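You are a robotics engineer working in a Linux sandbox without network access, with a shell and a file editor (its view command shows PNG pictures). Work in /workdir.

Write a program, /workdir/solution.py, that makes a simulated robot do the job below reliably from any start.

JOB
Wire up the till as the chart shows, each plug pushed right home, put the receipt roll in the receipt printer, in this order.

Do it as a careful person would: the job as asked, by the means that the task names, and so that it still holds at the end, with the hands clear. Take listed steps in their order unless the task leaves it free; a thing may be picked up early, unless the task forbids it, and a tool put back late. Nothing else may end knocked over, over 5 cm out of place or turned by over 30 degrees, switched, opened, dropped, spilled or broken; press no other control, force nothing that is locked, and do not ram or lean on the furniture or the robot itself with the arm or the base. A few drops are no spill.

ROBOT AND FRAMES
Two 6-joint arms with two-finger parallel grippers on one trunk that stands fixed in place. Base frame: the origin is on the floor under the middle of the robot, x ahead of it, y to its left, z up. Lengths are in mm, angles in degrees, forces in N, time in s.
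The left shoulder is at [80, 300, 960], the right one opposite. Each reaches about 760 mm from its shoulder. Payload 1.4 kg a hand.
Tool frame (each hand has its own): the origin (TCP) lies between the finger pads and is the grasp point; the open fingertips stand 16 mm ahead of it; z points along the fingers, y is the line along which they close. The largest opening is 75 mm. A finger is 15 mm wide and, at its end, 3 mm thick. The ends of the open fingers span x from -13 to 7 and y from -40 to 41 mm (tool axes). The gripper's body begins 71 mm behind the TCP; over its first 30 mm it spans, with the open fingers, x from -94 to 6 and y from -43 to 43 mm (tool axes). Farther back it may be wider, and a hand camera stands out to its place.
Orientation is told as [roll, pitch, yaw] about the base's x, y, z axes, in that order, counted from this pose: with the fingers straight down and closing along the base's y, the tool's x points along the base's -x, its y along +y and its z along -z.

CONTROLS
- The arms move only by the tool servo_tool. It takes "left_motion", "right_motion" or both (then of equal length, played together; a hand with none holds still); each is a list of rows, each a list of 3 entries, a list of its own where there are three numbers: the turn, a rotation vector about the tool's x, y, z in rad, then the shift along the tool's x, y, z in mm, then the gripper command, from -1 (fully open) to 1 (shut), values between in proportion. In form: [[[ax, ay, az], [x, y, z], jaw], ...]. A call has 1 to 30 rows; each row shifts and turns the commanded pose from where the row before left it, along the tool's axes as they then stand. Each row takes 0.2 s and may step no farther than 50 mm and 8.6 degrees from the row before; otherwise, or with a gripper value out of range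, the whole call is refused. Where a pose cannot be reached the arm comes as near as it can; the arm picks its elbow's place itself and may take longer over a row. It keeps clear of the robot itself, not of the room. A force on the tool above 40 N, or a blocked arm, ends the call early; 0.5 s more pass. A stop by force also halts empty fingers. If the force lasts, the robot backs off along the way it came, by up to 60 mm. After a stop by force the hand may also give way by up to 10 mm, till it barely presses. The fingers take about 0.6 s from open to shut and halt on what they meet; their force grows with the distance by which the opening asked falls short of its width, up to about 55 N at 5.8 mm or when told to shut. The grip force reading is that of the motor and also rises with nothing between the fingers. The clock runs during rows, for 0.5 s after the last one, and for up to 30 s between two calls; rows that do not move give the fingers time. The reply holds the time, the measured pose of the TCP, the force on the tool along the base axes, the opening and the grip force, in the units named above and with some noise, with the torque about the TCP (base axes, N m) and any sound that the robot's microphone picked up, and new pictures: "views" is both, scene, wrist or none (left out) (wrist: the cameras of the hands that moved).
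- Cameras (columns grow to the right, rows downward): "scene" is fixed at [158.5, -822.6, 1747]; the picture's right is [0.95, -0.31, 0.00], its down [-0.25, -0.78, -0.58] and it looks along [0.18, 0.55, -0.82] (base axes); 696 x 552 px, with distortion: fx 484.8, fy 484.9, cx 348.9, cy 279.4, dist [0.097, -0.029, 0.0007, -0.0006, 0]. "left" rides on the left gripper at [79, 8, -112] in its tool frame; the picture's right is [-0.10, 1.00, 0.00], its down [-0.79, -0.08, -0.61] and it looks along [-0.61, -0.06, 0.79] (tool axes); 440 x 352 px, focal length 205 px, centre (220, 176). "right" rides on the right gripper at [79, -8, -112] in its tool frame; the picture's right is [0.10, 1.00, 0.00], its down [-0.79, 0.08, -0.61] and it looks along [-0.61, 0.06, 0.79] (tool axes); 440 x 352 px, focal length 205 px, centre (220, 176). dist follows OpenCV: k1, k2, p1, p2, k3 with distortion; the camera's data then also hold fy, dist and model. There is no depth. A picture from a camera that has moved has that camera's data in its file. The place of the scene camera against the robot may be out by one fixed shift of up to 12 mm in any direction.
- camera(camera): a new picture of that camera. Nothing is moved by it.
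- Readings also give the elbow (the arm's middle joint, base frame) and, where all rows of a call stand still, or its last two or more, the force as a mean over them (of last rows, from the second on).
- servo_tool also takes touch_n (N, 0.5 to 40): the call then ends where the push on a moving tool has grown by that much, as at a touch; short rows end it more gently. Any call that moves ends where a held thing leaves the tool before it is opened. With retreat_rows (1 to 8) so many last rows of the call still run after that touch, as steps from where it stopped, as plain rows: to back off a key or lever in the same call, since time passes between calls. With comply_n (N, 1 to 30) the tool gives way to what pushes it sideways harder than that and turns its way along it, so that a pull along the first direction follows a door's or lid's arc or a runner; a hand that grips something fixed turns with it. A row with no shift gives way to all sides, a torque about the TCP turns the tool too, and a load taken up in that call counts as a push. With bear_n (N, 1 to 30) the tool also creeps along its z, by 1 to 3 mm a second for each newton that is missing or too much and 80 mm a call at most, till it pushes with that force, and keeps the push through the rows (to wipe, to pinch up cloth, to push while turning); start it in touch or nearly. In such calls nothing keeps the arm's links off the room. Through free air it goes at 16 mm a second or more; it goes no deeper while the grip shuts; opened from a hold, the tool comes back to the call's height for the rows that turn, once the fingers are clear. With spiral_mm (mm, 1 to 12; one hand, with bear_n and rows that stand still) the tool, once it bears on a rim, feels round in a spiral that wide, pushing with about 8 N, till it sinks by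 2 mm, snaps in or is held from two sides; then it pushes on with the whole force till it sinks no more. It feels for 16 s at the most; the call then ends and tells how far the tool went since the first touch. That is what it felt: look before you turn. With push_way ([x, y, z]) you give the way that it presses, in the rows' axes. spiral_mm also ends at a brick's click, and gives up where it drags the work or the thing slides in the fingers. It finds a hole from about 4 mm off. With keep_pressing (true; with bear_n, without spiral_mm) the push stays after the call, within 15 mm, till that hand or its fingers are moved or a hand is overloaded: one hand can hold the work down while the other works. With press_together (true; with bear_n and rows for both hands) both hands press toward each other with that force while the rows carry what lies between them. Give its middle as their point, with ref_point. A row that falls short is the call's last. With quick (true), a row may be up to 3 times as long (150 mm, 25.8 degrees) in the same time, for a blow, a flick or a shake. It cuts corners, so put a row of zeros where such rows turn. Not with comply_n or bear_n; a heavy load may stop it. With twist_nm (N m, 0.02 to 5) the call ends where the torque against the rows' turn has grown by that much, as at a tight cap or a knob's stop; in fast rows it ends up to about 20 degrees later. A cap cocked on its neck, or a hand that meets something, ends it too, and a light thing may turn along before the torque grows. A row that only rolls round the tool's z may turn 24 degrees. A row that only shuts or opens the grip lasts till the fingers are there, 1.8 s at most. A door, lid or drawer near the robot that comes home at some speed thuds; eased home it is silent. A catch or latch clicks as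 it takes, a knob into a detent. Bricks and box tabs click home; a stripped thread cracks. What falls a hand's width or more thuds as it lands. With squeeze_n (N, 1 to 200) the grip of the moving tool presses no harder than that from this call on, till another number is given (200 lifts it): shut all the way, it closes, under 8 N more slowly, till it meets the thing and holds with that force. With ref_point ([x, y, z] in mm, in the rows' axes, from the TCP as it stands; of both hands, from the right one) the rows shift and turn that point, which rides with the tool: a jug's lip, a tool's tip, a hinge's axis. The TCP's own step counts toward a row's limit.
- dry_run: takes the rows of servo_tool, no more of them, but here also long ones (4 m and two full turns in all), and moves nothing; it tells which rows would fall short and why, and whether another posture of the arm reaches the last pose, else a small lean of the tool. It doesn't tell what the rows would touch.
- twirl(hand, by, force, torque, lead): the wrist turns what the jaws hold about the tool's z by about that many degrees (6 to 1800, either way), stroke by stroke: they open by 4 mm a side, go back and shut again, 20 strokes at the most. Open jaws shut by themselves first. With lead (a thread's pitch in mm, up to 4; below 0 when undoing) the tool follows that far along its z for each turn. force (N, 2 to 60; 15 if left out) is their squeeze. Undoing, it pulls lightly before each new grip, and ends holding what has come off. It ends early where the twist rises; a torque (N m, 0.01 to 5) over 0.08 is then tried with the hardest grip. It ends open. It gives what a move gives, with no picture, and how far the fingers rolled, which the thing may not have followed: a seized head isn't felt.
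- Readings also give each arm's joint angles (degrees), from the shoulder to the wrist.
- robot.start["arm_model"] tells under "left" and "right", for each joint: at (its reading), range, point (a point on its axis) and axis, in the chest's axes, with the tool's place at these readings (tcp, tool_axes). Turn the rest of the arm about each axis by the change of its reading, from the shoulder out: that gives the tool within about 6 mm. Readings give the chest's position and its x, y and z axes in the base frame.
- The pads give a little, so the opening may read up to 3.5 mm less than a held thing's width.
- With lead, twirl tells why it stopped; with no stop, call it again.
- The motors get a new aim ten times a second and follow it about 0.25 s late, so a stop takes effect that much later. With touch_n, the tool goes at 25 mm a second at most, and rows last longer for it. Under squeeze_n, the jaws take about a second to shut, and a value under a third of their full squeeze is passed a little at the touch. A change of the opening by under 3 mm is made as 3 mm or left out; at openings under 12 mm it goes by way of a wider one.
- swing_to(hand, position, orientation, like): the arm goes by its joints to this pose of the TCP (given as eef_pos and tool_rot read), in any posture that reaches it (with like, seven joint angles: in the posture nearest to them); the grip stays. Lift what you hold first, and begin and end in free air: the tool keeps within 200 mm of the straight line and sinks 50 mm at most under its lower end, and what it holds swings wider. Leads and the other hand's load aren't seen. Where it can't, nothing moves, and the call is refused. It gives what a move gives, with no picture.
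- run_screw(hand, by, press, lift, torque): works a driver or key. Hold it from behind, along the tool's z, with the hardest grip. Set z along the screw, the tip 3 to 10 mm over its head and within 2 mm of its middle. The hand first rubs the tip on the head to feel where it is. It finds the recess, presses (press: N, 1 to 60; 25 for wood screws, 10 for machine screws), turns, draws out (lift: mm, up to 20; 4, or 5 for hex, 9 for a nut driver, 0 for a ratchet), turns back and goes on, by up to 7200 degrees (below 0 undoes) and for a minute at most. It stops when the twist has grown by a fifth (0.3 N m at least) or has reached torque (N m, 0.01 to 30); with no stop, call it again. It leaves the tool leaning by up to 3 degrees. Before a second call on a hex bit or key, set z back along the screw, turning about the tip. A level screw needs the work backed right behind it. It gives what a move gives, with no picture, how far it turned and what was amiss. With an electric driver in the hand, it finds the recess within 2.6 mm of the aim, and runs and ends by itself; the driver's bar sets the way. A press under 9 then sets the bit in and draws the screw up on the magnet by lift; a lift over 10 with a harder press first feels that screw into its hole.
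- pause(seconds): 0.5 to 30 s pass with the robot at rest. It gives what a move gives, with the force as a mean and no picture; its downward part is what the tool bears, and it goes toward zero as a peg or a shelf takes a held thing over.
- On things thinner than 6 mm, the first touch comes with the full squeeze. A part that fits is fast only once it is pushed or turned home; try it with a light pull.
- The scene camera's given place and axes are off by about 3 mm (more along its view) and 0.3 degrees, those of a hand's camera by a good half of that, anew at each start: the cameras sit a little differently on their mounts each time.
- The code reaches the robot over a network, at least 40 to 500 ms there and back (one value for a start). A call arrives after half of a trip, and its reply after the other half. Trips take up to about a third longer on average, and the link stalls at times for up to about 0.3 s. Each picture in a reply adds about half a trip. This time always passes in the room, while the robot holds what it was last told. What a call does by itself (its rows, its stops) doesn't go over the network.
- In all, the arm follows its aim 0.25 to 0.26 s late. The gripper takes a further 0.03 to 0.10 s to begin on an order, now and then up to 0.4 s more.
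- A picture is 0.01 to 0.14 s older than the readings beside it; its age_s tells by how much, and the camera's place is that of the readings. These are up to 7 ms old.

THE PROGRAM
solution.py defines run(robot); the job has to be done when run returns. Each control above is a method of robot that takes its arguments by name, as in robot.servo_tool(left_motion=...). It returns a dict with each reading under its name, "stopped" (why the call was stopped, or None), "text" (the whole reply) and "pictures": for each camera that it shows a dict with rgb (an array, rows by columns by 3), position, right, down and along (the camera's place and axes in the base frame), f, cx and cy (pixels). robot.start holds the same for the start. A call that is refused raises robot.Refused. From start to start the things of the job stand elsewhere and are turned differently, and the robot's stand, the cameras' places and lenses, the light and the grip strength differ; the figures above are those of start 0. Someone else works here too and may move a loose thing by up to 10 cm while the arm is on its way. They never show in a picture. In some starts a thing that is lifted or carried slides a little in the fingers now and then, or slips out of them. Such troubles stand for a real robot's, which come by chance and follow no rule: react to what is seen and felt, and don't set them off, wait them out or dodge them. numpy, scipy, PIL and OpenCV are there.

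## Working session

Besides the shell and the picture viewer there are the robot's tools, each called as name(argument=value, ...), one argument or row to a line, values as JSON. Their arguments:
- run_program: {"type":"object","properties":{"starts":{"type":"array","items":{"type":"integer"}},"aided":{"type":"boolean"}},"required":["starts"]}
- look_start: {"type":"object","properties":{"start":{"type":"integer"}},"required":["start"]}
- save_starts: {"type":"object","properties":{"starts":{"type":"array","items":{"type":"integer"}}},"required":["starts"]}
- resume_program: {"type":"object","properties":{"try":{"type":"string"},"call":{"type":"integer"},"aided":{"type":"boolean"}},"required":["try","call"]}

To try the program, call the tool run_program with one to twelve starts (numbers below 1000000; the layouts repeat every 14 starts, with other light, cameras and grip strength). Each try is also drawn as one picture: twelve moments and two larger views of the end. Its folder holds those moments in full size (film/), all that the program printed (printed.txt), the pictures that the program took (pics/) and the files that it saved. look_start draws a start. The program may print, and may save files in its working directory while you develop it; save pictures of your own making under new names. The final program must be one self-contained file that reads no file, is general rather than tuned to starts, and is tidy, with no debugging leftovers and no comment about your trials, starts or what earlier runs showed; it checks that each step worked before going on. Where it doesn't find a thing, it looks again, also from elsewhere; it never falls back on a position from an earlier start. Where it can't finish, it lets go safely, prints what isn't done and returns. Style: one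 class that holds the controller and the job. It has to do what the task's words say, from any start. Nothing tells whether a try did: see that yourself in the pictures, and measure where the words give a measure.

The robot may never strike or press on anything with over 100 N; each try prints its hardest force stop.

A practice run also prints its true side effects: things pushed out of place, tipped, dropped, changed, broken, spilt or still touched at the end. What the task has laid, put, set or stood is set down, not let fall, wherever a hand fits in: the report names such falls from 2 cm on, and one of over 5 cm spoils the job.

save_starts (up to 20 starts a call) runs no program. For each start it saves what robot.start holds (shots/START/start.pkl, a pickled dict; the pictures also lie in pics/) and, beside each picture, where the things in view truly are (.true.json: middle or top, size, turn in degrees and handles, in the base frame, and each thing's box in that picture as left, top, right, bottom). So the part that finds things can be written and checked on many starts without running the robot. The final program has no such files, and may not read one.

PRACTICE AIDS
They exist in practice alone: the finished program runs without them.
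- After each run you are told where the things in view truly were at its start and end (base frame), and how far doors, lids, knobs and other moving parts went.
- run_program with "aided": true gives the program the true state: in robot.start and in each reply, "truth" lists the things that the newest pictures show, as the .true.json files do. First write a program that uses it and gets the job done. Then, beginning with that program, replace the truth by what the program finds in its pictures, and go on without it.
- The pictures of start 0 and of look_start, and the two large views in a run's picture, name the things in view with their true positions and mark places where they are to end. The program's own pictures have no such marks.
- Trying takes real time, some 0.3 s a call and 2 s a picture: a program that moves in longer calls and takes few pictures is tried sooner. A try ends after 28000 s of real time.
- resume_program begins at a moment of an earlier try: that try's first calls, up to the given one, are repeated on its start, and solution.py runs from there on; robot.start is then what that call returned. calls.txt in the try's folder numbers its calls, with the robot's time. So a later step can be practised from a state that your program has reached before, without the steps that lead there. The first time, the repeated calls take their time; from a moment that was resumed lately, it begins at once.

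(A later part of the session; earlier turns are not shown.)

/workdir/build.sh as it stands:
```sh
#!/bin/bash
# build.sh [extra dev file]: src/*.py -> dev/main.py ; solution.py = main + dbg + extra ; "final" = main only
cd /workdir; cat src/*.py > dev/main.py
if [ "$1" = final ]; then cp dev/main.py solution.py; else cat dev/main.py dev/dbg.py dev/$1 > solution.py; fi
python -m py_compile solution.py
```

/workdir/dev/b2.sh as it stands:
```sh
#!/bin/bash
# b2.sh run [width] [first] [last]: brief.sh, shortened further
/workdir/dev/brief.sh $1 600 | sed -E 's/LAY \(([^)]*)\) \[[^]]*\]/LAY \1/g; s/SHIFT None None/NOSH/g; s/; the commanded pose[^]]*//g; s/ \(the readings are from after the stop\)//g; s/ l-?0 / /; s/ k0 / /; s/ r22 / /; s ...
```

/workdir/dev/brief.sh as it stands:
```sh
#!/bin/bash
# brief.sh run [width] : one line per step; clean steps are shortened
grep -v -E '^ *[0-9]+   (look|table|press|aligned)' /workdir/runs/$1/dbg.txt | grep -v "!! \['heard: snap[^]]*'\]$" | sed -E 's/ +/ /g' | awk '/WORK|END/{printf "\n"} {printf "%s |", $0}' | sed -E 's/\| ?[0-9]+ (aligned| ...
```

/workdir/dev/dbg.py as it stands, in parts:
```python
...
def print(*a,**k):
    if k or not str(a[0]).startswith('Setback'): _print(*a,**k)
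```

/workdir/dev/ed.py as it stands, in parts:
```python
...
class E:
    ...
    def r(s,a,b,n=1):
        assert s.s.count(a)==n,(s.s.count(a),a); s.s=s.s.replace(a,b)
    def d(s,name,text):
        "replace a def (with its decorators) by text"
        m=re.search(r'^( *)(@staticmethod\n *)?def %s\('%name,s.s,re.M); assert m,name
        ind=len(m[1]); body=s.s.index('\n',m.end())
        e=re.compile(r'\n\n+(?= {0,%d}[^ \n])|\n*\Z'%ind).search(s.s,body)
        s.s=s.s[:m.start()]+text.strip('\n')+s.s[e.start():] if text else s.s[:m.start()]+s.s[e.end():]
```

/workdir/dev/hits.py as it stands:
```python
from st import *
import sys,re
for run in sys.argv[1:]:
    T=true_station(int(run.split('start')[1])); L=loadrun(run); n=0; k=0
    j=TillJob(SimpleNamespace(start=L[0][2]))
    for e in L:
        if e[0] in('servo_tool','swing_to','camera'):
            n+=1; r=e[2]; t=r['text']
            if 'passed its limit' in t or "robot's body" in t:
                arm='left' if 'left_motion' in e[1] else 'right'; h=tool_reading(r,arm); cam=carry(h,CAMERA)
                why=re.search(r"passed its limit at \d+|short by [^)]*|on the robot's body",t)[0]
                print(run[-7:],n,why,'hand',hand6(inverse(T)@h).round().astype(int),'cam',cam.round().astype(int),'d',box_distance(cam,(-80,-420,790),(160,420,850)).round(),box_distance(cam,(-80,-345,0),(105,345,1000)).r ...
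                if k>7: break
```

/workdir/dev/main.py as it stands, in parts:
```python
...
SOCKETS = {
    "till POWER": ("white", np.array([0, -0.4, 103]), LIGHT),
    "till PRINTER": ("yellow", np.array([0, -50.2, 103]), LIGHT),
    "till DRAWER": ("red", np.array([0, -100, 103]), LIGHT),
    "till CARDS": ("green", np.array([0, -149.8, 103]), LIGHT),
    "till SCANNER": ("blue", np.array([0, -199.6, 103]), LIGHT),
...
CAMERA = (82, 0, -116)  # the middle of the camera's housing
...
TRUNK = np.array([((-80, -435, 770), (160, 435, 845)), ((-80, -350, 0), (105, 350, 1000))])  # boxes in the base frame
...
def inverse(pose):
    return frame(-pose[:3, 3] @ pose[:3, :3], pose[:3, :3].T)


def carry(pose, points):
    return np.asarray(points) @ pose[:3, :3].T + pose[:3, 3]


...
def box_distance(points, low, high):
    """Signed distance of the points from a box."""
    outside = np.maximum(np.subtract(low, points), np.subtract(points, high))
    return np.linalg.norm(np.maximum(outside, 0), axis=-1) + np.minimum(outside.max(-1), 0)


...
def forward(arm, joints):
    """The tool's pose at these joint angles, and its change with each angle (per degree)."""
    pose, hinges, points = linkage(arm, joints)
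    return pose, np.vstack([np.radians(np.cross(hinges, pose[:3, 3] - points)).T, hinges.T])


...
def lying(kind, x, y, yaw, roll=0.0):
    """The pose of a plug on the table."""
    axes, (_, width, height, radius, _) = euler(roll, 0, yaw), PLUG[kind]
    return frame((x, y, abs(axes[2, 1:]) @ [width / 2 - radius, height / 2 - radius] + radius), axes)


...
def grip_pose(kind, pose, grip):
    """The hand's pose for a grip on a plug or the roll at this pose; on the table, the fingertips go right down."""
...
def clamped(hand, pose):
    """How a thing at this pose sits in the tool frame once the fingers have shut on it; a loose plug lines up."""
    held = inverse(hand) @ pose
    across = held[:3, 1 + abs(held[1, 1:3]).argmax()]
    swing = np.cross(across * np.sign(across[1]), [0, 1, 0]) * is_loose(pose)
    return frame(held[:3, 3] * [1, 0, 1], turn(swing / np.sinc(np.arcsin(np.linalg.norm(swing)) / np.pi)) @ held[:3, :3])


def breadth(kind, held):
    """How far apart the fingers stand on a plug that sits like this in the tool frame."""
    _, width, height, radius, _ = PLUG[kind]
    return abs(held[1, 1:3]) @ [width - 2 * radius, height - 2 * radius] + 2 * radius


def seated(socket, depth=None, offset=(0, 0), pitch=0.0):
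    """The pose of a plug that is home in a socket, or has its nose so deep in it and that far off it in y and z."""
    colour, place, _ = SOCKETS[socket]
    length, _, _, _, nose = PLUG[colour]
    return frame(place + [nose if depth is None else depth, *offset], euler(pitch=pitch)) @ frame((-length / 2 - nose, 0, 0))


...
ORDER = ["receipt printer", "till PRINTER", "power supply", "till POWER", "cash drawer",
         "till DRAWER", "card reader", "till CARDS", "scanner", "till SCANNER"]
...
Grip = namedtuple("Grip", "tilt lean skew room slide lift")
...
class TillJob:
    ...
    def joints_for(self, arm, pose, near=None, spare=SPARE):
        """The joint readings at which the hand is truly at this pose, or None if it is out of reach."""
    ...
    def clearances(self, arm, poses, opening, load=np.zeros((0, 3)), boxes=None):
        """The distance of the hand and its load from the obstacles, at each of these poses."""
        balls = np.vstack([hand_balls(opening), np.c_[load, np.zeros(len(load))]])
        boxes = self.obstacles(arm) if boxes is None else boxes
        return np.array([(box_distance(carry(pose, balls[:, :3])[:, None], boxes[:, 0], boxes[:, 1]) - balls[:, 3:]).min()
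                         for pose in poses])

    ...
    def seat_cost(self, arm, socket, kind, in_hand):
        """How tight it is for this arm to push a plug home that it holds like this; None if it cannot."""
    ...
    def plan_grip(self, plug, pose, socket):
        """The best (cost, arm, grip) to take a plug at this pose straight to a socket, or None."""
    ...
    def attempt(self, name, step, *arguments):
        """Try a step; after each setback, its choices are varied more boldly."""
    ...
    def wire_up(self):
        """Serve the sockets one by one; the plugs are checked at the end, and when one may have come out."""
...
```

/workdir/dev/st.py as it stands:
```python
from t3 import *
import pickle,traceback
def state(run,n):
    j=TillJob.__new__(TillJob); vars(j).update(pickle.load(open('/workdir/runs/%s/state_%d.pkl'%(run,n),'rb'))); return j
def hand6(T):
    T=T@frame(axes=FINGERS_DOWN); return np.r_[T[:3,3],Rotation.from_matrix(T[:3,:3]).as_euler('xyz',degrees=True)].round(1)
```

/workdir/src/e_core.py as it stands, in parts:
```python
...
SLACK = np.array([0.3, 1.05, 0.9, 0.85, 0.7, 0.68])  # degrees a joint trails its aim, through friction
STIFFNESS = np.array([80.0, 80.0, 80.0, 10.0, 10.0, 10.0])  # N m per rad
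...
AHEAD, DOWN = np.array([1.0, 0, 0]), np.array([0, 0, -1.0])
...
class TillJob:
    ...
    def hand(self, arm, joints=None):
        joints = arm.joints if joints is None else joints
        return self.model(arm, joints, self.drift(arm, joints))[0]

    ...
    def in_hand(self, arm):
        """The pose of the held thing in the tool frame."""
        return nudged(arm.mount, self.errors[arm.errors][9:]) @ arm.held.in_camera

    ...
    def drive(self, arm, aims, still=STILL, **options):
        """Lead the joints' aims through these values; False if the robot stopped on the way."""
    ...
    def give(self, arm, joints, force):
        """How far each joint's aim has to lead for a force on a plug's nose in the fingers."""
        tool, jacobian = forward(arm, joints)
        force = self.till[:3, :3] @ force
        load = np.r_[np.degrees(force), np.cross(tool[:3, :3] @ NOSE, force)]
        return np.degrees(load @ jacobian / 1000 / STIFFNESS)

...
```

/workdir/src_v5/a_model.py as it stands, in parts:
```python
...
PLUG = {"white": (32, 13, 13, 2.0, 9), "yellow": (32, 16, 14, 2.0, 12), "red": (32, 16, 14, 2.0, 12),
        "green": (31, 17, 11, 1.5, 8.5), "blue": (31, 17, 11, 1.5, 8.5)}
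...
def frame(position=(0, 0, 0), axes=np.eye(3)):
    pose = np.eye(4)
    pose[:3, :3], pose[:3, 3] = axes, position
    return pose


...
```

```bash
cd /workdir/dev && OMP_NUM_THREADS=1 python hits.py 029_start51 029_start37 029_start9 026_start9 026_start23 2>&1 | grep -v "passed its" | cut -c1-190 | head -30
```

```text
start51 276 short by 5.0 mm and 1.0 degrees hand [-25 265  59   4 -36  -3] cam [122 495 844] d 75.0 151.0 F [ 6 11 -6] el 145
start51 278 short by 27.0 mm and 6.0 degrees hand [-72 257  42   1 -27  -2] cam [ 98 465 847] d 45.0 120.0 F [ 2  2 -2] el 148
start51 504 short by 29.0 mm and 5.0 degrees hand [-186  132   47    4   -4  -80] cam [118 429 896] d 47.0 85.0 F [ 4  1 -3] el 159
start51 555 short by 6.0 mm and 1.0 degrees hand [-40 264  51   4 -39  -4] cam [110 483 828] d 63.0 138.0 F [3 4 0] el 152
start51 603 short by 5.0 mm and 1.0 degrees hand [-50 259  46   3 -37  -4] cam [105 476 829] d 56.0 131.0 F [1 2 0] el 152
_start9 757 short by 11.0 mm and 2.0 degrees hand [-32 264  50   3 -32  -1] cam [122 491 844] d 71.0 146.0 F [ 6  9 -4] el 143
_start9 759 short by 13.0 mm and 3.0 degrees hand [-75 256  36   1 -23  -1] cam [101 464 852] d 44.0 119.0 F [ 3  4 -1] el 144
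_start9 91 short by 3.0 mm and 6.0 degrees hand [-200   16  161  -11  -21  -35] cam [149 293 977] d 127.0 44.0 F [ 5 -2  2] el 142
_start9 93 short by 2.0 mm and 4.0 degrees hand [-198   17  161  -11  -22  -37] cam [149 297 976] d 126.0 44.0 F [ 4 -2  2] el 142
_start9 95 short by 2.0 mm and 4.0 degrees hand [-198   17  161  -10  -22  -38] cam [149 300 976] d 126.0 44.0 F [ 4 -1  2] el 142
_start9 97 short by 2.0 mm and 5.0 degrees hand [-197   18  161  -10  -22  -39] cam [149 303 976] d 126.0 44.0 F [ 4 -1  1] el 142
_start9 99 short by 1.0 mm and 4.0 degrees hand [-195   19  162   -9  -23  -41] cam [149 307 975] d 125.0 44.0 F [ 5 -1  2] el 142
start23 117 short by 3.0 mm and 1.0 degrees hand [-179  159   86    4  -28   51] cam [204 283 890] d 60.0 99.0 F [0 0 2] el 156
start23 119 short by 22.0 mm and 3.0 degrees hand [-172  163   86    3  -29   52] cam [206 289 888] d 60.0 101.0 F [ 0 -1  2] el 156
start23 121 short by 13.0 mm and 5.0 degrees hand [-171  162   85    2  -29   54] cam [209 290 887] d 62.0 104.0 F [1 0 3] el 156
```

```bash
cd /workdir/dev && cat est9.py st.py; ls ../runs/029_start51/*.pkl ../runs/029_start37/*.pkl | head -8
```

```text
from st import *
import sys
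for run in sys.argv[1:]:
    i=int(run.split('start')[1]); T=true_station(i); L=[e for e in loadrun(run) if e[0]=='view' and e[1]['marks']>1]
    for arm in ('left','right'):
        V=[e for e in L if e[1]['arm']==arm]
        if not V: continue
        D=[]
        for _,d,r in V:
            nom=tool_reading(r,arm); true=T@d['hand']
            D.append(np.r_[difference(true,nom),carry(true,CAMERA)-carry(nom,CAMERA)])
        D=np.array(D); print(run,arm,len(V),'true-nominal tcp,rot,cam',D.mean(0).round(1),'sd',D.std(0).round(0))
    print('   till est-true',[difference(L[k][1]['till'],T)[[0,1,5]].round(1) for k in (min(5,len(L)-1),len(L)//3,-1)])
from t3 import *
import pickle,traceback
def state(run,n):
    j=TillJob.__new__(TillJob); vars(j).update(pickle.load(open('/workdir/runs/%s/state_%d.pkl'%(run,n),'rb'))); return j
def hand6(T):
    T=T@frame(axes=FINGERS_DOWN); return np.r_[T[:3,3],Rotation.from_matrix(T[:3,:3]).as_euler('xyz',degrees=True)].round(1)
../runs/029_start37/log.pkl
../runs/029_start37/state_1007.pkl
../runs/029_start37/state_1025.pkl
../runs/029_start37/state_1084.pkl
../runs/029_start37/state_1210.pkl
../runs/029_start37/state_1230.pkl
../runs/029_start37/state_1236.pkl
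../runs/029_start37/state_1242.pkl
```

```bash
cd /workdir/dev && OMP_NUM_THREADS=1 python est9.py 029_start51 029_start37 029_start23 029_start9 | cut -c1-200; ls ../runs/029_start{9,23,37,51}/state_*.pkl | sed 's/.*029_//' | sort -t_ -k1,1 -k2,2n | awk -F/ '{if(c[$1]++<3)print}' | tr '\n' ' '
```

```text
029_start51 left 299 true-nominal tcp,rot,cam [  3.6   2.8 -11.8   0.9   5.4   1.8  10.6  -0.9  -3.9] sd [3. 8. 5. 2. 1. 0. 4. 6. 5.]
029_start51 right 6 true-nominal tcp,rot,cam [-0.7 -1.9  0.3  1.6  1.9 -3.9 -2.4  3.4  1.6] sd [1. 1. 1. 0. 1. 1. 5. 1. 2.]
   till est-true [array([-20.9,   8.3,   1.7]), array([-25.1,  -3.6,  -0.5]), array([-27.1,  11.1,   2.5])]
029_start37 left 282 true-nominal tcp,rot,cam [ 4.   2.8 -9.5  0.9  5.3  1.7 11.2 -0.5 -2.2] sd [3. 9. 6. 2. 1. 0. 4. 7. 5.]
029_start37 right 9 true-nominal tcp,rot,cam [-2.1 -2.2  2.4  1.8  1.5 -3.6 -4.9  3.5  3.2] sd [2. 1. 2. 0. 1. 1. 4. 3. 2.]
   till est-true [array([-31.7,  15.8,   2.7]), array([-24.9,   0.4,   0.2]), array([-29.7,  12.4,   2.6])]
029_start23 left 178 true-nominal tcp,rot,cam [  4.4   3.2 -12.9   0.9   5.5   1.4  10.8   0.2  -4.2] sd [4. 9. 5. 2. 1. 0. 4. 6. 6.]
029_start23 right 3 true-nominal tcp,rot,cam [-3.5 -0.   0.1  1.8  2.4 -3.4 -8.4  4.7  0.8] sd [1. 0. 0. 0. 0. 0. 2. 1. 1.]
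   till est-true [array([-22. ,   9.9,   1.9]), array([-29. ,  11.5,   2.5]), array([-26.2,   1.8,   0.8])]
029_start9 left 340 true-nominal tcp,rot,cam [ 2.7  2.2 -9.9  1.1  5.5  1.3 10.4 -1.3 -1. ] sd [ 4. 10.  5.  3.  1.  0.  5.  7.  4.]
029_start9 right 6 true-nominal tcp,rot,cam [-4.8  0.4  1.7  1.9  2.  -3.8 -7.9  5.4  2.4] sd [3. 2. 2. 0. 1. 1. 6. 2. 3.]
   till est-true [array([-20.1,   9.8,   2.1]), array([-23.4,  -4.1,  -0.4]), array([-21.1,  -3.2,  -0.3])]
start23/state_127.pkl start23/state_194.pkl start23/state_449.pkl start37/state_137.pkl start37/state_185.pkl start37/state_194.pkl start51/state_120.pkl start51/state_130.pkl start51/state_163.pkl start9/state_22.pkl start9/state_155.pkl start9/state_191.pkl 
```

```bash
cd /workdir/dev && cat > p9b.py <<'E'
from st import *
for run,n in (('029_start51',120),('029_start23',127),('029_start9',22)):
  j=state(run,n); a=j.arms[0]; a.held=None
  for p in j.plugs: p.socket=None
  for so in ('power supply','receipt printer'):
    kind=SOCKETS[so][0]; P=lying(kind,-150,0,0)
    for tilt,slide in ((35,-3),(27,-10),(27,-13),(20,-13),(14,-13)):
      g=Grip(tilt,0,0,22,slide,0); ih=clamped(grip_pose(kind,P,g),P); out=[]
      for pose in (seated(so),seated(so,-16),seated(so,-10,(0,25)),seated(so,-40,(0,5)),seated(so,-25,(0,12)),seated(so,-15,(0,35))):
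        h=pose@inverse(ih); q=j.joints_for(a,h)
        out.append('X' if q is None else '%d'%box_distance(carry(forward(a,q)[0],CAMERA),TRUNK[:,0],TRUNK[:,1]).min())
      h=seated(so)@inverse(ih)
      print(run[-2:],so[:6],tilt,slide,*out,'clear %.1f'%j.clearances(a,[h],breadth(kind,ih))[0],j.seat_cost(a,so,kind,ih) is not None)
E
OMP_NUM_THREADS=1 python p9b.py
```

```text
51 power  35 -3 61 43 49 26 37 48 clear 7.5 False
51 power  27 -10 62 44 55 28 40 57 clear 11.0 False
51 power  27 -13 60 42 53 26 38 56 clear 14.0 False
51 power  20 -13 68 50 65 36 49 69 clear 10.4 True
51 power  14 -13 76 59 76 46 59 80 clear 6.2 True
51 receip 35 -3 42 23 33 7 18 37 clear 7.5 False
51 receip 27 -10 44 26 44 16 28 51 clear 9.9 False
51 receip 27 -13 42 24 43 15 26 50 clear 12.8 False
51 receip 20 -13 53 36 57 29 40 64 clear 8.6 False
51 receip 14 -13 63 47 69 41 52 75 clear 5.4 True
23 power  35 -3 59 41 47 25 35 47 clear 7.5 False
23 power  27 -10 60 43 53 26 38 56 clear 11.0 False
23 power  27 -13 58 40 51 24 36 54 clear 14.0 False
23 power  20 -13 66 48 63 34 47 67 clear 10.4 True
23 power  14 -13 74 58 74 45 58 78 clear 6.2 True
23 receip 35 -3 42 22 32 6 17 36 clear 7.5 False
23 receip 27 -10 44 25 44 15 27 50 clear 9.9 False
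23 receip 27 -13 42 23 43 14 26 49 clear 12.8 False
23 receip 20 -13 52 35 57 29 40 63 clear 8.6 False
23 receip 14 -13 62 46 68 40 52 75 clear 5.4 True
t9 power  35 -3 52 35 40 18 28 40 clear 7.5 False
t9 power  27 -10 53 36 47 19 31 50 clear 11.0 False
t9 power  27 -13 51 33 45 17 29 48 clear 14.0 False
t9 power  20 -13 59 42 58 29 41 62 clear 10.4 False
t9 power  14 -13 68 52 69 40 53 74 clear 6.2 True
t9 receip 35 -3 44 25 34 8 19 37 clear 7.5 False
t9 receip 27 -10 46 27 45 16 28 50 clear 9.9 False
t9 receip 27 -13 44 25 43 15 26 49 clear 12.8 False
t9 receip 20 -13 54 37 57 29 41 64 clear 8.6 False
t9 receip 14 -13 65 48 69 41 53 76 clear 5.4 True
```

```bash
cd /workdir && cat > /tmp/e1.py <<'E'
import sys; sys.path.insert(0,'/workdir/dev')
from ed import E
with E('src/e_core.py') as e:
    e.r('''NOSE = np.array([-15.0, 0.0, 29.0])  # about where a held plug's nose is in the tool frame
''','')
    e.r('''# Ways to hold a plug for a socket, as (tilt, lean, slide). A later group serves where the arm can use none before it:
# steep ones for a socket close to the trunk, leaning ones for a socket far to the side.
HOLDS = [list(product((43, 48.5, 35), [0], (-3, -7, -10, 1))),
         list(product((27, 20, 14), [0], (-7, -10, -13))),
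         list(product((48.5, 55), (30, -30), (-3, -7)))]''',
'''# Ways to hold a plug for a socket, as (tilt, lean, slide). A later group serves where the arm can use none before it:
# a very steep one for a socket close to the trunk, leaning ones for a socket far to the side.
HOLDS = [[*product((43, 48.5, 35), [0], (-3, -7, -10, 1)), (27, 0, -10), (27, 0, -13), (20, 0, -13)],
         [(14, 0, -13)],
         [*product((48.5, 55), (30, -30), (-3, -7))]]''')
    e.d('give','''    def give(self, arm, joints, force, point):
        """How far each joint's aim has to lead for a force on a point of the tool frame."""
        tool, jacobian = forward(arm, joints)
        force = self.till[:3, :3] @ force
        load = np.r_[np.degrees(force), np.cross(tool[:3, :3] @ point, force)]
        return np.degrees(load @ jacobian / 1000 / STIFFNESS)
''')
    e.r('''            aims += [aims[-1] + self.give(arm, joints, share * force * way) for share in (0.5, 1) if force]
''','''            if force:
                lean = self.give(arm, joints, force * way, tip_of(arm.held.kind, self.in_hand(arm)))
                aims += [aims[-1] + lean / 2, aims[-1] + lean]
''')
    e.r('''        shares = np.r_[ramp, 1, 1, 1, ramp[::-1]]
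        self.drive(arm, joints + np.copysign(SLACK, advance) + np.outer(shares, self.give(arm, joints, force)))
''','''        lean = self.give(arm, joints, force, tip_of(arm.held.kind, self.in_hand(arm)))
        self.drive(arm, joints + np.copysign(SLACK, advance) + np.outer(np.r_[ramp, 1, 1, 1, ramp[::-1]], lean))
''')
with E('src/a_model.py') as e:
    e.r('''def seated(socket''','''def tip_of(kind, pose):
    """The tip of the nose of a plug at this pose."""
    length, _, _, _, nose = PLUG[kind]
    return carry(pose, (length / 2 + nose, 0, 0))


def seated(socket''')
with E('src/f_job.py') as e:
    e.r("self.give(arm, joints, 24 * AHEAD)","self.give(arm, joints, 24 * AHEAD, tip_of(kind, in_hand))")
    e.r('''        length, _, _, _, nose = PLUG[arm.held.kind]
        return carry(self.hand(arm) @ self.in_hand(arm), (length / 2 + nose, 0, 0))
''','''        return tip_of(arm.held.kind, self.hand(arm) @ self.in_hand(arm))
''')
    e.r("for tilt, lean, slide in [] if found else group:","for tilt, lean, slide in [] if found and not self.boldness else group:")
    e.r("slack / 4 + 150","slack + 150")
    e.r("35 * (first != socket)","90 * (first != socket)")
E
python /tmp/e1.py && ./build.sh none.py && cd dev && cat > offl.py <<'E'
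from t3 import *
P=lying('yellow',-150,0,0); N=np.array([-15,0,29.])
for kind in ('yellow','white','green'):
  P=lying(kind,-150,0,0); out=[]
  for t,s in ((43,-3),(48.5,-3),(48.5,-10),(35,-3),(35,-10),(27,-13),(20,-13),(14,-13)):
    ih=clamped(grip_pose(kind,P,Grip(t,0,0,22,s,0)),P); out.append('t%g s%g %.1f'%(t,s,(tip_of(kind,ih)-N)@ih[:3,2]))
  print(kind,*out,sep=' | ')
E
python offl.py; (OMP_NUM_THREADS=1 python fake.py 0 1 2 3 4 5 6 > /tmp/f1.txt 2>&1 & OMP_NUM_THREADS=1 python fake.py 7 8 10 11 12 13 > /tmp/f2.txt 2>&1; wait); cut -c1-420 /tmp/f1.txt /tmp/f2.txt | sed -E 's/\[z[0-9]+ y-?[0-9]+\] //g'
```

```text
yellow | t43 s-3 2.3 | t48.5 s-3 -0.2 | t48.5 s-10 -0.2 | t35 s-3 6.0 | t35 s-10 6.0 | t27 s-13 9.7 | t20 s-13 12.9 | t14 s-13 15.6
white | t43 s-3 1.8 | t48.5 s-3 -0.7 | t48.5 s-10 -0.7 | t35 s-3 5.5 | t35 s-10 5.5 | t27 s-13 9.2 | t20 s-13 12.4 | t14 s-13 15.1
green | t43 s-3 0.8 | t48.5 s-3 -1.7 | t48.5 s-10 -1.7 | t35 s-3 4.5 | t35 s-10 4.5 | t27 s-13 8.2 | t20 s-13 11.4 | t14 s-13 14.1
0 29 l(t35 l18 s0 ) SHIFT l >-150,-62 r(k12 ) | l(t35 s-10 ) >-166,1 r(t35 k12 s-7 ) | r(t48.5 s-10 ) >-135,-411 r | r >-135,-556 r | r(t0 l18 r12 s0 ) SHIFT r(t48.5 k12 ) >-135,-666 r |
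1 26 l >-135,-71 r(k12 ) | l >-166,1 l | r(t48.5 k12 s-10 ) >-135,-411 r | r >-135,-556 r | r(t20 l10 s0 ) SHIFT r(k12 s-10 ) >-135,-666 r |
2 20 l(k-12 s1 ) >-135,-121 l(k12 ) | l >-166,1 l | r(t20 l-18 s0 ) SHIFT r(t48.5 k-12 s-10 ) >-135,-411 r | r >-135,-556 r | r(t48.5 k12 ) >-135,-666 r |
3 19 l(k-12 ) >-135,-121 l | l(k-12 ) >-166,1 l | r(t35 l-18 s0 ) SHIFT r(t48.5 k-12 s-10 ) >-135,-411 r | r >-135,-556 r | r(t48.5 k12 ) >-135,-666 r |
4 22 l(t35 s-7 ) >-135,-71 r(k12 ) | l >-166,1 l | r(t35 l-18 s0 ) SHIFT r(t48.5 s-10 ) >-135,-411 r | r >-135,-556 r | r(t48.5 ) >-135,-666 r |
5 22 l >-135,-71 r(k12 ) | r(k-12 ) >-166,1 l | r(t48.5 k12 s-10 ) >-135,-411 r | r >-135,-556 r | r(t48.5 k12 ) >-135,-666 r |
6 21 l(t20 k180 r12 s0 ) SHIFT r >-135,-121 r(k12 ) | l(t27 k-12 s-10 ) >-166,1 l | r(t48.5 k-12 s-10 ) >-135,-411 r | r >-135,-556 r | r(t48.5 ) >-135,-666 r |
7 22 r >-135,-121 r(k12 ) | l >-166,1 l | r(t20 l-10 s0 ) SHIFT r(t48.5 k-12 s-10 ) >-135,-411 r | r >-135,-556 r | r(t48.5 k12 ) >-135,-666 r |
8 19 l >-135,-121 l(k-12 ) | l >-166,1 l | r(t20 l18 s0 ) SHIFT r(t48.5 k12 s-10 ) >-135,-411 r | r >-135,-556 r | r(t48.5 ) >-135,-666 r |
10 18 l(k-12 ) >-150,-112 r(k12 ) | l(k-12 ) >-166,1 l | r(t48.5 k-12 s-10 ) >-135,-411 r | r >-135,-556 r | r(t48.5 ) >-135,-666 r |
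11 20 l >-135,-121 l | l(k-12 ) >-166,1 l | r(t48.5 k12 s-10 ) >-135,-411 r | r >-135,-556 r | r(t20 l10 s0 ) SHIFT r(t48.5 ) >-135,-666 r |
12 20 l(t35 k-12 s-7 ) >-135,-121 l | l(k-12 ) >-166,1 l | r(t48.5 s-10 ) >-135,-411 r | r >-135,-556 r | r(t0 s0 ) SHIFT r(t48.5 k12 ) >-135,-666 r |
13 21 l(t0 l-10 r12 s0 ) SHIFT r >-135,-121 r(k12 ) | l >-166,1 l | r(t48.5 k-12 s-10 ) >-135,-411 r | r >-135,-556 r | r(t48.5 ) >-135,-666 r |
```

```bash
cd /workdir/dev && cat > q9.py <<'E'
from st import *
def g4(g): return '(t%g l%.0f k%g r%g s%g u%g)'%tuple(g)
j=state('029_start51',120); j.boldness=0; a=j.arms[0]; a.held=None
j.plugs=[p for p in j.plugs if p.kind!='white']
for so in ('power supply','till POWER'):
  for x,y,h in ((-178,9,-87),(-28,277,16),(-32,248,72),(-165,-40,-16),(-188,-25,-41),(-155,18,-74),(-135,-16,-75),(-110,-30,-75),(-130,80,-96),(-190,27,-77),(-160,20,-60),(-126,-88,-100)):
    p=SimpleNamespace(kind='white',pose=lying('white',x,y,h),socket=None,share=1,fresh=True); j.plugs.append(p)
    for k in j.litter:
        if k!='edge': j.litter[k][:]=0
    t=time.time(); r=j.plan_grip(p,p.pose,so)
    print(so[:6],x,y,h,r and ('%.0f'%r[0],r[1].name,g4(r[2]),j.joints_for(r[1],grip_pose('white',p.pose,r[2]))[2].round()),'%.1fs'%(time.time()-t)); j.plugs.pop()
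E
OMP_NUM_THREADS=1 python q9.py
```

```text
power  -178 9 -87 ('58', 'left', '(t20 l0 k-12 r22 s-13 u0)', np.float64(158.0)) 0.3s
power  -28 277 16 None 0.3s
power  -32 248 72 ('40', 'left', '(t20 l0 k0 r12 s-13 u0)', np.float64(134.0)) 0.1s
power  -165 -40 -16 ('55', 'left', '(t20 l0 k0 r22 s-13 u0)', np.float64(151.0)) 0.2s
power  -188 -25 -41 None 0.3s
power  -155 18 -74 None 0.3s
power  -135 -16 -75 ('72', 'left', '(t20 l0 k12 r22 s-13 u0)', np.float64(152.0)) 0.2s
power  -110 -30 -75 ('74', 'left', '(t20 l0 k0 r22 s-13 u0)', np.float64(144.0)) 0.2s
power  -130 80 -96 ('68', 'left', '(t20 l0 k0 r22 s-13 u0)', np.float64(153.0)) 0.2s
power  -190 27 -77 None 0.3s
power  -160 20 -60 None 0.3s
power  -126 -88 -100 ('72', 'left', '(t20 l0 k0 r22 s-13 u0)', np.float64(133.0)) 0.2s
till P -178 9 -87 ('59', 'left', '(t35 l-9 k-12 r22 s-7 u0)', np.float64(154.0)) 1.7s
till P -28 277 16 None 0.6s
till P -32 248 72 ('22', 'left', '(t43 l0 k0 r22 s-3 u0)', np.float64(144.0)) 0.3s
till P -165 -40 -16 ('48', 'left', '(t35 l0 k12 r22 s-7 u0)', np.float64(157.0)) 0.7s
till P -188 -25 -41 None 1.8s
till P -155 18 -74 None 1.7s
till P -135 -16 -75 ('60', 'left', '(t43 l0 k-12 r22 s-3 u0)', np.float64(160.0)) 0.5s
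till P -110 -30 -75 ('58', 'left', '(t43 l0 k0 r22 s-3 u0)', np.float64(159.0)) 0.4s
till P -130 80 -96 ('52', 'left', '(t43 l0 k12 r22 s-3 u0)', np.float64(157.0)) 0.4s
till P -190 27 -77 None 1.9s
till P -160 20 -60 None 1.9s
till P -126 -88 -100 ('55', 'left', '(t43 l0 k0 r22 s-3 u0)', np.float64(145.0)) 0.4s
```

```bash
cd /workdir && cat > dev/x_four.py <<'E'
def experiment(j):
    global PATIENCE
    PATIENCE=6; del ORDER[4:]
    j.attempt("till", j.find_till)
    j.attempt("search", j.search, lambda: len(j.plugs) == len(SOCKETS))
    j.wire_up()
E
./build.sh x_four.py
```

```text
(no output)
```

run_program(
  starts=[9,23,37,51,65,79],
  aided=true,
)

```text
start 9: the program ran to its end; ended at 532 s after 185 calls; force stops 0; side effects: none; picture: runs/031_start9/film.png
truly, at the start (base frame, mm): white lead middle [303.0, 418.0, 744.0]; white plug middle [393.0, 269.0, 746.0], turned -146.0 degrees; white plug middle [222.0, 572.0, 746.0], turned 30.0 degrees; yellow lead middle [284.0, 453.0, 743.0]; yellow plug middle [433.0, 362.0, 747.0], turned -122.0 degrees; yellow plug middle [136.0, 546.0, 747.0], turned 55.0 degrees; red lead middle [571.0, 170.0, 743.0]; red plug middle [447.0, 295.0, 747.0], turned 45.0 degrees; red plug middle [694.0, 46.0, 747.0], turned -135.0 degrees; green lead middle [472.0, 138.0, 743.0]; green plug middle [339.0, 250.0, 745.0], turned 50.0 degrees; green plug middle [605.0, 27.0, 745.0], turned -130.0 degrees; blue lead middle [573.0, 72.0, 743.0]; blue plug middle [471.0, 214.0, 745.0], turned 34.0 degrees; blue plug middle [664.0, -74.0, 745.0], turned -146.0 degrees; receipt roll middle [159.0, 619.0, 769.0], turned 45.0 degrees
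truly, at the end (base frame, mm): white lead middle [198.0, 441.0, 749.0]; white plug middle [243.0, 575.0, 771.0], turned -45.0 degrees; white plug middle [296.0, 326.0, 746.0], turned -106.0 degrees; yellow lead middle [319.0, 384.0, 796.0]; yellow plug middle [446.0, 375.0, 843.0], turned -45.0 degrees; yellow plug middle [318.0, 503.0, 780.0], turned -45.0 degrees; red lead middle [571.0, 170.0, 743.0]; red plug middle [447.0, 295.0, 747.0], turned 45.0 degrees; red plug middle [694.0, 46.0, 747.0], turned -135.0 degrees; green lead middle [472.0, 138.0, 743.0]; green plug middle [339.0, 250.0, 745.0], turned 50.0 degrees; green plug middle [605.0, 27.0, 745.0], turned -130.0 degrees; blue lead middle [573.0, 72.0, 743.0]; blue plug middle [471.0, 214.0, 745.0], turned 34.0 degrees; blue plug middle [664.0, -74.0, 745.0], turned -146.0 degrees; receipt roll middle [159.0, 619.0, 769.0], turned 45.0 degrees

start 23: the program ran to its end; ended at 654 s after 222 calls; force stops 1, the hardest at 40 N; side effects: none; picture: runs/031_start23/film.png
truly, at the start (base frame, mm): white lead middle [303.0, 418.0, 744.0]; white plug middle [393.0, 269.0, 746.0], turned -146.0 degrees; white plug middle [222.0, 572.0, 746.0], turned 30.0 degrees; yellow lead middle [284.0, 453.0, 743.0]; yellow plug middle [433.0, 362.0, 747.0], turned -122.0 degrees; yellow plug middle [136.0, 546.0, 747.0], turned 55.0 degrees; red lead middle [571.0, 170.0, 743.0]; red plug middle [447.0, 295.0, 747.0], turned 45.0 degrees; red plug middle [694.0, 46.0, 747.0], turned -135.0 degrees; green lead middle [472.0, 138.0, 743.0]; green plug middle [339.0, 250.0, 745.0], turned 50.0 degrees; green plug middle [605.0, 27.0, 745.0], turned -130.0 degrees; blue lead middle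 [573.0, 72.0, 743.0]; blue plug middle [471.0, 214.0, 745.0], turned 34.0 degrees; blue plug middle [664.0, -74.0, 745.0], turned -146.0 degrees; receipt roll middle [159.0, 619.0, 769.0], turned 45.0 degrees
truly, at the end (base frame, mm): white lead middle [279.0, 445.0, 797.0]; white plug middle [243.0, 575.0, 770.0], turned -44.0 degrees; white plug middle [409.0, 409.0, 843.0], turned -45.0 degrees; yellow lead middle [319.0, 384.0, 796.0]; yellow plug middle [318.0, 502.0, 780.0], turned -45.0 degrees; yellow plug middle [446.0, 375.0, 843.0], turned -45.0 degrees; red lead middle [571.0, 170.0, 743.0]; red plug middle [447.0, 295.0, 747.0], turned 45.0 degrees; red plug middle [694.0, 46.0, 747.0], turned -135.0 degrees; green lead middle [472.0, 138.0, 743.0]; green plug middle [336.0, 247.0, 745.0], turned 54.0 degrees; green plug middle [605.0, 27.0, 745.0], turned -130.0 degrees; blue lead middle [573.0, 72.0, 743.0]; blue plug middle [471.0, 214.0, 745.0], turned 33.0 degrees; blue plug middle [664.0, -74.0, 745.0], turned -146.0 degrees; receipt roll middle [159.0, 619.0, 769.0], turned 45.0 degrees

start 37: the program ran to its end; ended at 529 s after 166 calls; force stops 1, the hardest at 40 N; side effects: none; picture: runs/031_start37/film.png
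truly, at the start (base frame, mm): white lead middle [303.0, 418.0, 744.0]; white plug middle [393.0, 269.0, 746.0], turned -146.0 degrees; yellow lead middle [284.0, 453.0, 743.0]; yellow plug middle [433.0, 362.0, 747.0], turned -122.0 degrees; yellow plug middle [136.0, 546.0, 747.0], turned 55.0 degrees; red lead middle [571.0, 170.0, 743.0]; red plug middle [447.0, 295.0, 747.0], turned 45.0 degrees; red plug middle [694.0, 46.0, 747.0], turned -135.0 degrees; green lead middle [472.0, 138.0, 743.0]; green plug middle [339.0, 250.0, 745.0], turned 50.0 degrees; green plug middle [605.0, 27.0, 745.0], turned -130.0 degrees; blue lead middle [573.0, 72.0, 743.0]; blue plug middle [471.0, 214.0, 745.0], turned 34.0 degrees; blue plug middle [664.0, -74.0, 745.0], turned -146.0 degrees; receipt roll middle [159.0, 619.0, 769.0], turned 45.0 degrees
truly, at the end (base frame, mm): white lead middle [359.0, 277.0, 788.0]; white plug middle [409.0, 409.0, 843.0], turned -45.0 degrees; white plug middle [425.0, 135.0, 746.0], turned -123.0 degrees; yellow lead middle [319.0, 384.0, 796.0]; yellow plug middle [446.0, 375.0, 843.0], turned -45.0 degrees; yellow plug middle [318.0, 503.0, 780.0], turned -45.0 degrees; red lead middle [571.0, 170.0, 743.0]; red plug middle [447.0, 295.0, 747.0], turned 45.0 degrees; red plug middle [694.0, 46.0, 747.0], turned -135.0 degrees; green lead middle [472.0, 139.0, 743.0]; green plug middle [339.0, 250.0, 745.0], turned 50.0 degrees; green plug middle [605.0, 27.0, 745.0], turned -130.0 degrees; blue lead middle [573.0, 72.0, 743.0]; blue plug middle [471.0, 214.0, 745.0], turned 34.0 degrees; blue plug middle [664.0, -74.0, 745.0], turned -146.0 degrees; receipt roll middle [159.0, 619.0, 769.0], turned 45.0 degrees

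start 51: the program ran to its end; ended at 458 s after 160 calls; force stops 0; side effects: none; picture: runs/031_start51/film.png
truly, at the start (base frame, mm): white lead middle [303.0, 418.0, 744.0]; white plug middle [393.0, 269.0, 746.0], turned -146.0 degrees; white plug middle [222.0, 572.0, 746.0], turned 30.0 degrees; yellow lead middle [284.0, 453.0, 743.0]; yellow plug middle [433.0, 362.0, 747.0], turned -122.0 degrees; yellow plug middle [136.0, 546.0, 747.0], turned 55.0 degrees; red lead middle [571.0, 170.0, 743.0]; red plug middle [447.0, 295.0, 747.0], turned 45.0 degrees; red plug middle [694.0, 46.0, 747.0], turned -135.0 degrees; green lead middle [472.0, 138.0, 743.0]; green plug middle [339.0, 250.0, 745.0], turned 50.0 degrees; green plug middle [605.0, 27.0, 745.0], turned -130.0 degrees; blue lead middle [573.0, 72.0, 743.0]; blue plug middle [471.0, 214.0, 745.0], turned 34.0 degrees; blue plug middle [664.0, -74.0, 745.0], turned -146.0 degrees; receipt roll middle [159.0, 619.0, 769.0], turned 45.0 degrees
truly, at the end (base frame, mm): white lead middle [279.0, 446.0, 797.0]; white plug middle [243.0, 575.0, 770.0], turned -45.0 degrees; white plug middle [409.0, 409.0, 843.0], turned -46.0 degrees; yellow lead middle [319.0, 383.0, 795.0]; yellow plug middle [446.0, 375.0, 843.0], turned -45.0 degrees; yellow plug middle [319.0, 502.0, 780.0], turned -45.0 degrees; red lead middle [571.0, 170.0, 743.0]; red plug middle [447.0, 295.0, 747.0], turned 45.0 degrees; red plug middle [694.0, 46.0, 747.0], turned -135.0 degrees; green lead middle [472.0, 138.0, 743.0]; green plug middle [339.0, 250.0, 745.0], turned 50.0 degrees; green plug middle [605.0, 27.0, 745.0], turned -130.0 degrees; blue lead middle [573.0, 72.0, 743.0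]; blue plug middle [471.0, 214.0, 745.0], turned 34.0 degrees; blue plug middle [664.0, -74.0, 745.0], turned -146.0 degrees; receipt roll middle [159.0, 619.0, 769.0], turned 45.0 degrees

start 65: the program ran to its end; ended at 839 s after 306 calls; force stops 1, the hardest at 40 N; side effects: none; picture: runs/031_start65/film.png
truly, at the start (base frame, mm): white lead middle [303.0, 418.0, 744.0]; white plug middle [393.0, 269.0, 746.0], turned -146.0 degrees; white plug middle [222.0, 572.0, 746.0], turned 30.0 degrees; yellow lead middle [284.0, 453.0, 743.0]; yellow plug middle [433.0, 362.0, 747.0], turned -122.0 degrees; yellow plug middle [136.0, 546.0, 747.0], turned 55.0 degrees; red lead middle [571.0, 170.0, 743.0]; red plug middle [447.0, 295.0, 747.0], turned 45.0 degrees; red plug middle [694.0, 46.0, 747.0], turned -135.0 degrees; green lead middle [472.0, 138.0, 743.0]; green plug middle [339.0, 250.0, 745.0], turned 50.0 degrees; green plug middle [605.0, 27.0, 745.0], turned -130.0 degrees; blue lead middle [573.0, 72.0, 743.0]; blue plug middle [471.0, 214.0, 745.0], turned 34.0 degrees; blue plug middle [664.0, -74.0, 745.0], turned -146.0 degrees; receipt roll middle [159.0, 619.0, 769.0], turned 45.0 degrees
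truly, at the end (base frame, mm): white lead middle [279.0, 446.0, 796.0]; white plug middle [243.0, 575.0, 770.0], turned -45.0 degrees; white plug middle [409.0, 409.0, 843.0], turned -46.0 degrees; yellow lead middle [319.0, 384.0, 796.0]; yellow plug middle [318.0, 502.0, 780.0], turned -45.0 degrees; yellow plug middle [446.0, 375.0, 843.0], turned -45.0 degrees; red lead middle [571.0, 170.0, 743.0]; red plug middle [447.0, 295.0, 747.0], turned 45.0 degrees; red plug middle [694.0, 46.0, 747.0], turned -135.0 degrees; green lead middle [470.0, 136.0, 743.0]; green plug middle [328.0, 237.0, 745.0], turned 58.0 degrees; green plug middle [605.0, 27.0, 745.0], turned -130.0 degrees; blue lead middle [572.0, 72.0, 743.0]; blue plug middle [472.0, 215.0, 745.0], turned 31.0 degrees; blue plug middle [664.0, -74.0, 745.0], turned -146.0 degrees; receipt roll middle [159.0, 619.0, 769.0], turned 45.0 degrees

start 79: the program ran to its end; ended at 390 s after 138 calls; force stops 0; side effects: none; picture: runs/031_start79/film.png
truly, at the start (base frame, mm): white lead middle [303.0, 418.0, 744.0]; white plug middle [393.0, 269.0, 746.0], turned -146.0 degrees; white plug middle [222.0, 572.0, 746.0], turned 30.0 degrees; yellow lead middle [284.0, 453.0, 743.0]; yellow plug middle [433.0, 362.0, 747.0], turned -122.0 degrees; yellow plug middle [136.0, 546.0, 747.0], turned 55.0 degrees; red lead middle [571.0, 170.0, 743.0]; red plug middle [447.0, 295.0, 747.0], turned 45.0 degrees; red plug middle [694.0, 46.0, 747.0], turned -135.0 degrees; green lead middle [472.0, 138.0, 743.0]; green plug middle [339.0, 250.0, 745.0], turned 50.0 degrees; green plug middle [605.0, 27.0, 745.0], turned -130.0 degrees; blue lead middle [573.0, 72.0, 743.0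]; blue plug middle [471.0, 214.0, 745.0], turned 34.0 degrees; blue plug middle [664.0, -74.0, 745.0], turned -146.0 degrees; receipt roll middle [159.0, 619.0, 769.0], turned 45.0 degrees
truly, at the end (base frame, mm): white lead middle [200.0, 456.0, 743.0]; white plug middle [313.0, 336.0, 746.0], turned -120.0 degrees; white plug middle [206.0, 601.0, 746.0], turned -33.0 degrees; yellow lead middle [319.0, 383.0, 795.0]; yellow plug middle [446.0, 375.0, 843.0], turned -45.0 degrees; yellow plug middle [317.0, 501.0, 780.0], turned -45.0 degrees; red lead middle [571.0, 170.0, 743.0]; red plug middle [447.0, 295.0, 747.0], turned 45.0 degrees; red plug middle [694.0, 46.0, 747.0], turned -135.0 degrees; green lead middle [472.0, 138.0, 743.0]; green plug middle [339.0, 250.0, 745.0], turned 50.0 degrees; green plug middle [605.0, 27.0, 745.0], turned -130.0 degrees; blue lead middle [573.0, 72.0, 743.0]; blue plug middle [471.0, 214.0, 745.0], turned 34.0 degrees; blue plug middle [664.0, -74.0, 745.0], turned -146.0 degrees; receipt roll middle [159.0, 619.0, 769.0], turned 45.0 degrees
```

```bash
cd /workdir; for r in 9 23 37 51 65 79; do echo == $r; dev/b2.sh 031_start$r 150 1 14; done
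```

```text
== 9
 20 printer : l yellow (-102 302 7/101) (t14 s-13) SB has moved
 22 printer : l yellow (-112 291 5/100) (t14 s-13) w14.9 LAY -135 -121 7/-75 HOME
 51 PRINTER : l yellow (-127 -121 6/-63)  w14.9 HOME NOSH SB no white plug is within reach
 77 power supply : l white (-149 5 6/-81) (t20 k-12 s-13) w12.0 LAY -166 1 6/-75 M HOME SHIFT (-195 8 6/-123) 0
 124 POWER : l white (-157 8 6/-63) (t0 s0) w12.0
 139 POWER : l white (-197 3 6/-101) (t43 k-12 s-3) <left : row 10 (row 10: the arm would meet the robot's body; short by 3.0 mm and 6.0 degrees)"> SB
 141 POWER : l white (-197 3 6/-101) (t43 k-12 r12 s-3) <left : row 2 (row 2: the arm would meet the robot's body; short by 2.0 mm and 5.0 degrees)"> 
 143 POWER : l white (-197 3 6/-101) (t48.5 k-12 s-3) <left : row 2 (row 2: the arm would meet the robot's body; short by 2.0 mm and 5.0 degrees)"> SB
 145 POWER : l white (-197 3 6/-101) (t48.5 k-12 s-3) <left : row 2 (row 2: the arm would meet the robot's body; short by 2.0 mm and 5.0 degrees)"> SB
 147 POWER : l white (-16 235 30/0) (t20 s-13) w12.0 <pop'> LAY -166 1 6/-75 HOME
 185 END 531.70 real 343 cpu 47 {'printer': 1, 'power supply': 1, 'POWER': 6, 'white': 1}
== 23
 20 printer : l yellow (-103 301 7/101) (t14 s-13) w15.0 LAY -135 -121 7/-75 <blocked (outside)> <blocked (outside)> <blocked (outside)> !! ['blocked 
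 81 printer : l yellow (-173 -26 7/-70) (t14 k-12 r12 s-13) w14.9 LAY -135 -121 7/-75 HOME
 110 PRINTER : l yellow (-119 -127 6/-72) (t43 k-12 s-3) w15.0 HOME NOSH SHIFT (-195 3 6/-115) 0 NOSH SHIFT (-195 0 6/-114) 0
 137 power supply : l white (-160 0 7/-84) (t0 s0) w12.0
 151 power supply : l white (-194 2 7/-110) (t27 s-10) w12.0 LAY -166 1 6/-75 HOME
 190 POWER : l white (-157 -12 6/-75) (t35 k-12 s-3) w12.2 HOME
 222 END 653.60 real 414 cpu 50 {'printer': 1, 'power supply': 1}
== 37
 20 printer : l yellow (-108 288 7/100) (t14 s-13) w15.0 LAY -135 -121 7/-75 HOME
 50 PRINTER : l yellow (-109 -122 6/-63) (t43 k12 s-3) w15.0 HOME NOSH SHIFT (-195 24 6/-108) 0 NOSH SHIFT (-195 23 7/-108) 0
 76 power supply : l white (-148 23 6/-78) (t0 s0) w12.0 NOSH SHIFT (-195 26 6/-108) 0
 92 power supply : l white (-195 24 7/-106) (t20 k-12 r12 s-13) < 40 N> SB stopped ( 40 N
 100 power supply : l white (-196 24 6/-106) (t0 k180 s0) SB the fingers missed NOSH SHIFT (-195 25 6/-105) 0 NOSH SHIFT (-195 23 6/-104) 0
 114 power supply : l white (-198 23 6/-104) (t0 l10 k180 s0) w12.0 NOSH SHIFT (-195 23 6/-104) 0
 131 POWER : l white (-193 22 6/-101) (t43 k-12 s-3) SB lies tipped
 133 POWER : l white (-198 20 7/-102)R-19 (t43 l-10 k-12 s-3) w12.0 LAY -166 -234 6/-75 HOME
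 166 END 529.10 real 321 cpu 73 {'power supply': 6, 'POWER': 1}
== 51
 20 printer : l yellow (-105 300 7/101) (t14 s-13) w15.0 LAY -135 -121 7/-75 HOME
 49 PRINTER : l yellow (-139 -134 6/-80) (t43 k12 s-3) w15.2 HOME NOSH NOSH SB no white plug is within reach
 75 power supply : l white (-147 8 6/-81) (t27 k-12 s-10) w12.0 LAY -166 1 6/-75 HOME SHIFT (-195 8 6/-97) 0
 109 POWER : l white (-153 8 6/-67) (t0 s0) w12.0
 124 POWER : l white (-196 11 6/-96) (t35 k-12 s-7) <left : row 10 (row 10: the arm would meet the robot's body; short by 2.0 mm and 5.0 degrees)"> SB
 126 POWER : l white (-196 11 6/-96) (t35 k-12 s-7) w12.0 HOME
 160 END 458.30 real 307 cpu 42 {'power supply': 1, 'POWER': 2}
== 65
 20 printer : l yellow (-104 302 7/100) (t14 s-13) w14.9 LAY -135 -121 7/-75 <blocked (outside)> <blocked (outside)> <blocked (outside)> !! ['blocked 
 80 printer : l yellow (-173 -26 7/-70) (t14 k-12 r12 s-13) w14.9 LAY -135 -121 7/-75 HOME
 112 PRINTER : l yellow (-123 -131 7/-74) (t43 k12 s-3) w15.1 HOME NOSH SHIFT (-195 27 6/-112) 0 NOSH SHIFT (-195 23 6/-111) 0
 139 power supply : l white (-162 23 6/-81) (t0 s0) w12.0
 153 power supply : l white (-195 24 7/-105) (t27 k-12 s-10) SB the fingers missed
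 164 power supply : l white (-195 24 7/-105) (t27 k-12 s-10) w12.0 LAY -166 1 6/-75 M M M M HOME
 274 POWER : l white (-164 -12 6/-80) (t35 k-12 s-7) < 40 N> w12.2 HOME
 306 END 838.70 real 552 cpu 58 {'printer': 1, 'power supply': 2}
== 79
 20 printer : l yellow (-109 305 7/100) (t14 s-13) w15.0 LAY -135 -121 7/-75 M <blocked> M M HOME
 89 PRINTER : l yellow (-136 -130 6/-72)  w15.0 HOME NOSH SB no white plug is within reach
 115 power supply : l white (-149 163 6/-81) (t20 s-13) <blocked (arm near the robot's body)> SB stopped (blocked (arm near the robot's body)
 116 power supply : l white (-149 163 6/-81) (t20 r12 s-13) <left : row 4 (row 4: the arm would meet the robot's body; short by 7.0 mm and 0.0 degrees
 118 power supply : l white (-149 163 6/-81) (t20 k12 s-13) <left : row 6 (row 6: the arm would meet the robot's body; short by 4.0 mm and 0.0 degrees
 119 power supply : l white (-149 163 6/-81) (t20 s-13) <left : row 5 (row 5: the arm would meet the robot's body; short by 7.0 mm and 0.0 degrees)"> 
 121 power supply : l white (-149 163 6/-81) (t20 k12 s-13) <left : row 7 (row 7: the arm would meet the robot's body; short by 14.0 mm and 0.0 degree
 123 POWER : l white (-149 163 6/-81) (t35 k12 s-7) <left : row 6 (row 6: the arm would meet the robot's body; short by 11.0 mm and 0.0 degrees)"> SB 
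 125 POWER : l white (-149 163 6/-81) (t35 k12 r12 s-7) <left : row 5 (row 5: the arm would meet the robot's body; short by 16.0 mm and 0.0 degrees)">
 127 POWER : l white (-149 163 6/-81) (t35 k12 s-7) <left : row 4 (row 4: the arm would meet the robot's body; short by 5.0 mm and 0.0 degrees)", "blo
 128 POWER : l white (-149 163 6/-81) (t35 k12 s-3) <left : row 4 (row 4: the arm would meet the robot's body; short by 15.0 mm and 0.0 degrees)"> SB 
 130 POWER : l white (-149 163 6/-81) (t35 k12 s-7) <left : row 4 (row 4: the arm would meet the robot's body; short by 9.0 mm and 0.0 degrees)"> SB s
 132 POWER : l white (-149 163 6/-81) (t35 k12 s-7) <left : row 5 (row 5: the arm would meet the robot's body; short by 15.0 mm and 0.0 degrees)"> SB 
 138 END 389.40 real 242 cpu 34 {'power supply': 6, 'POWER': 6}
```

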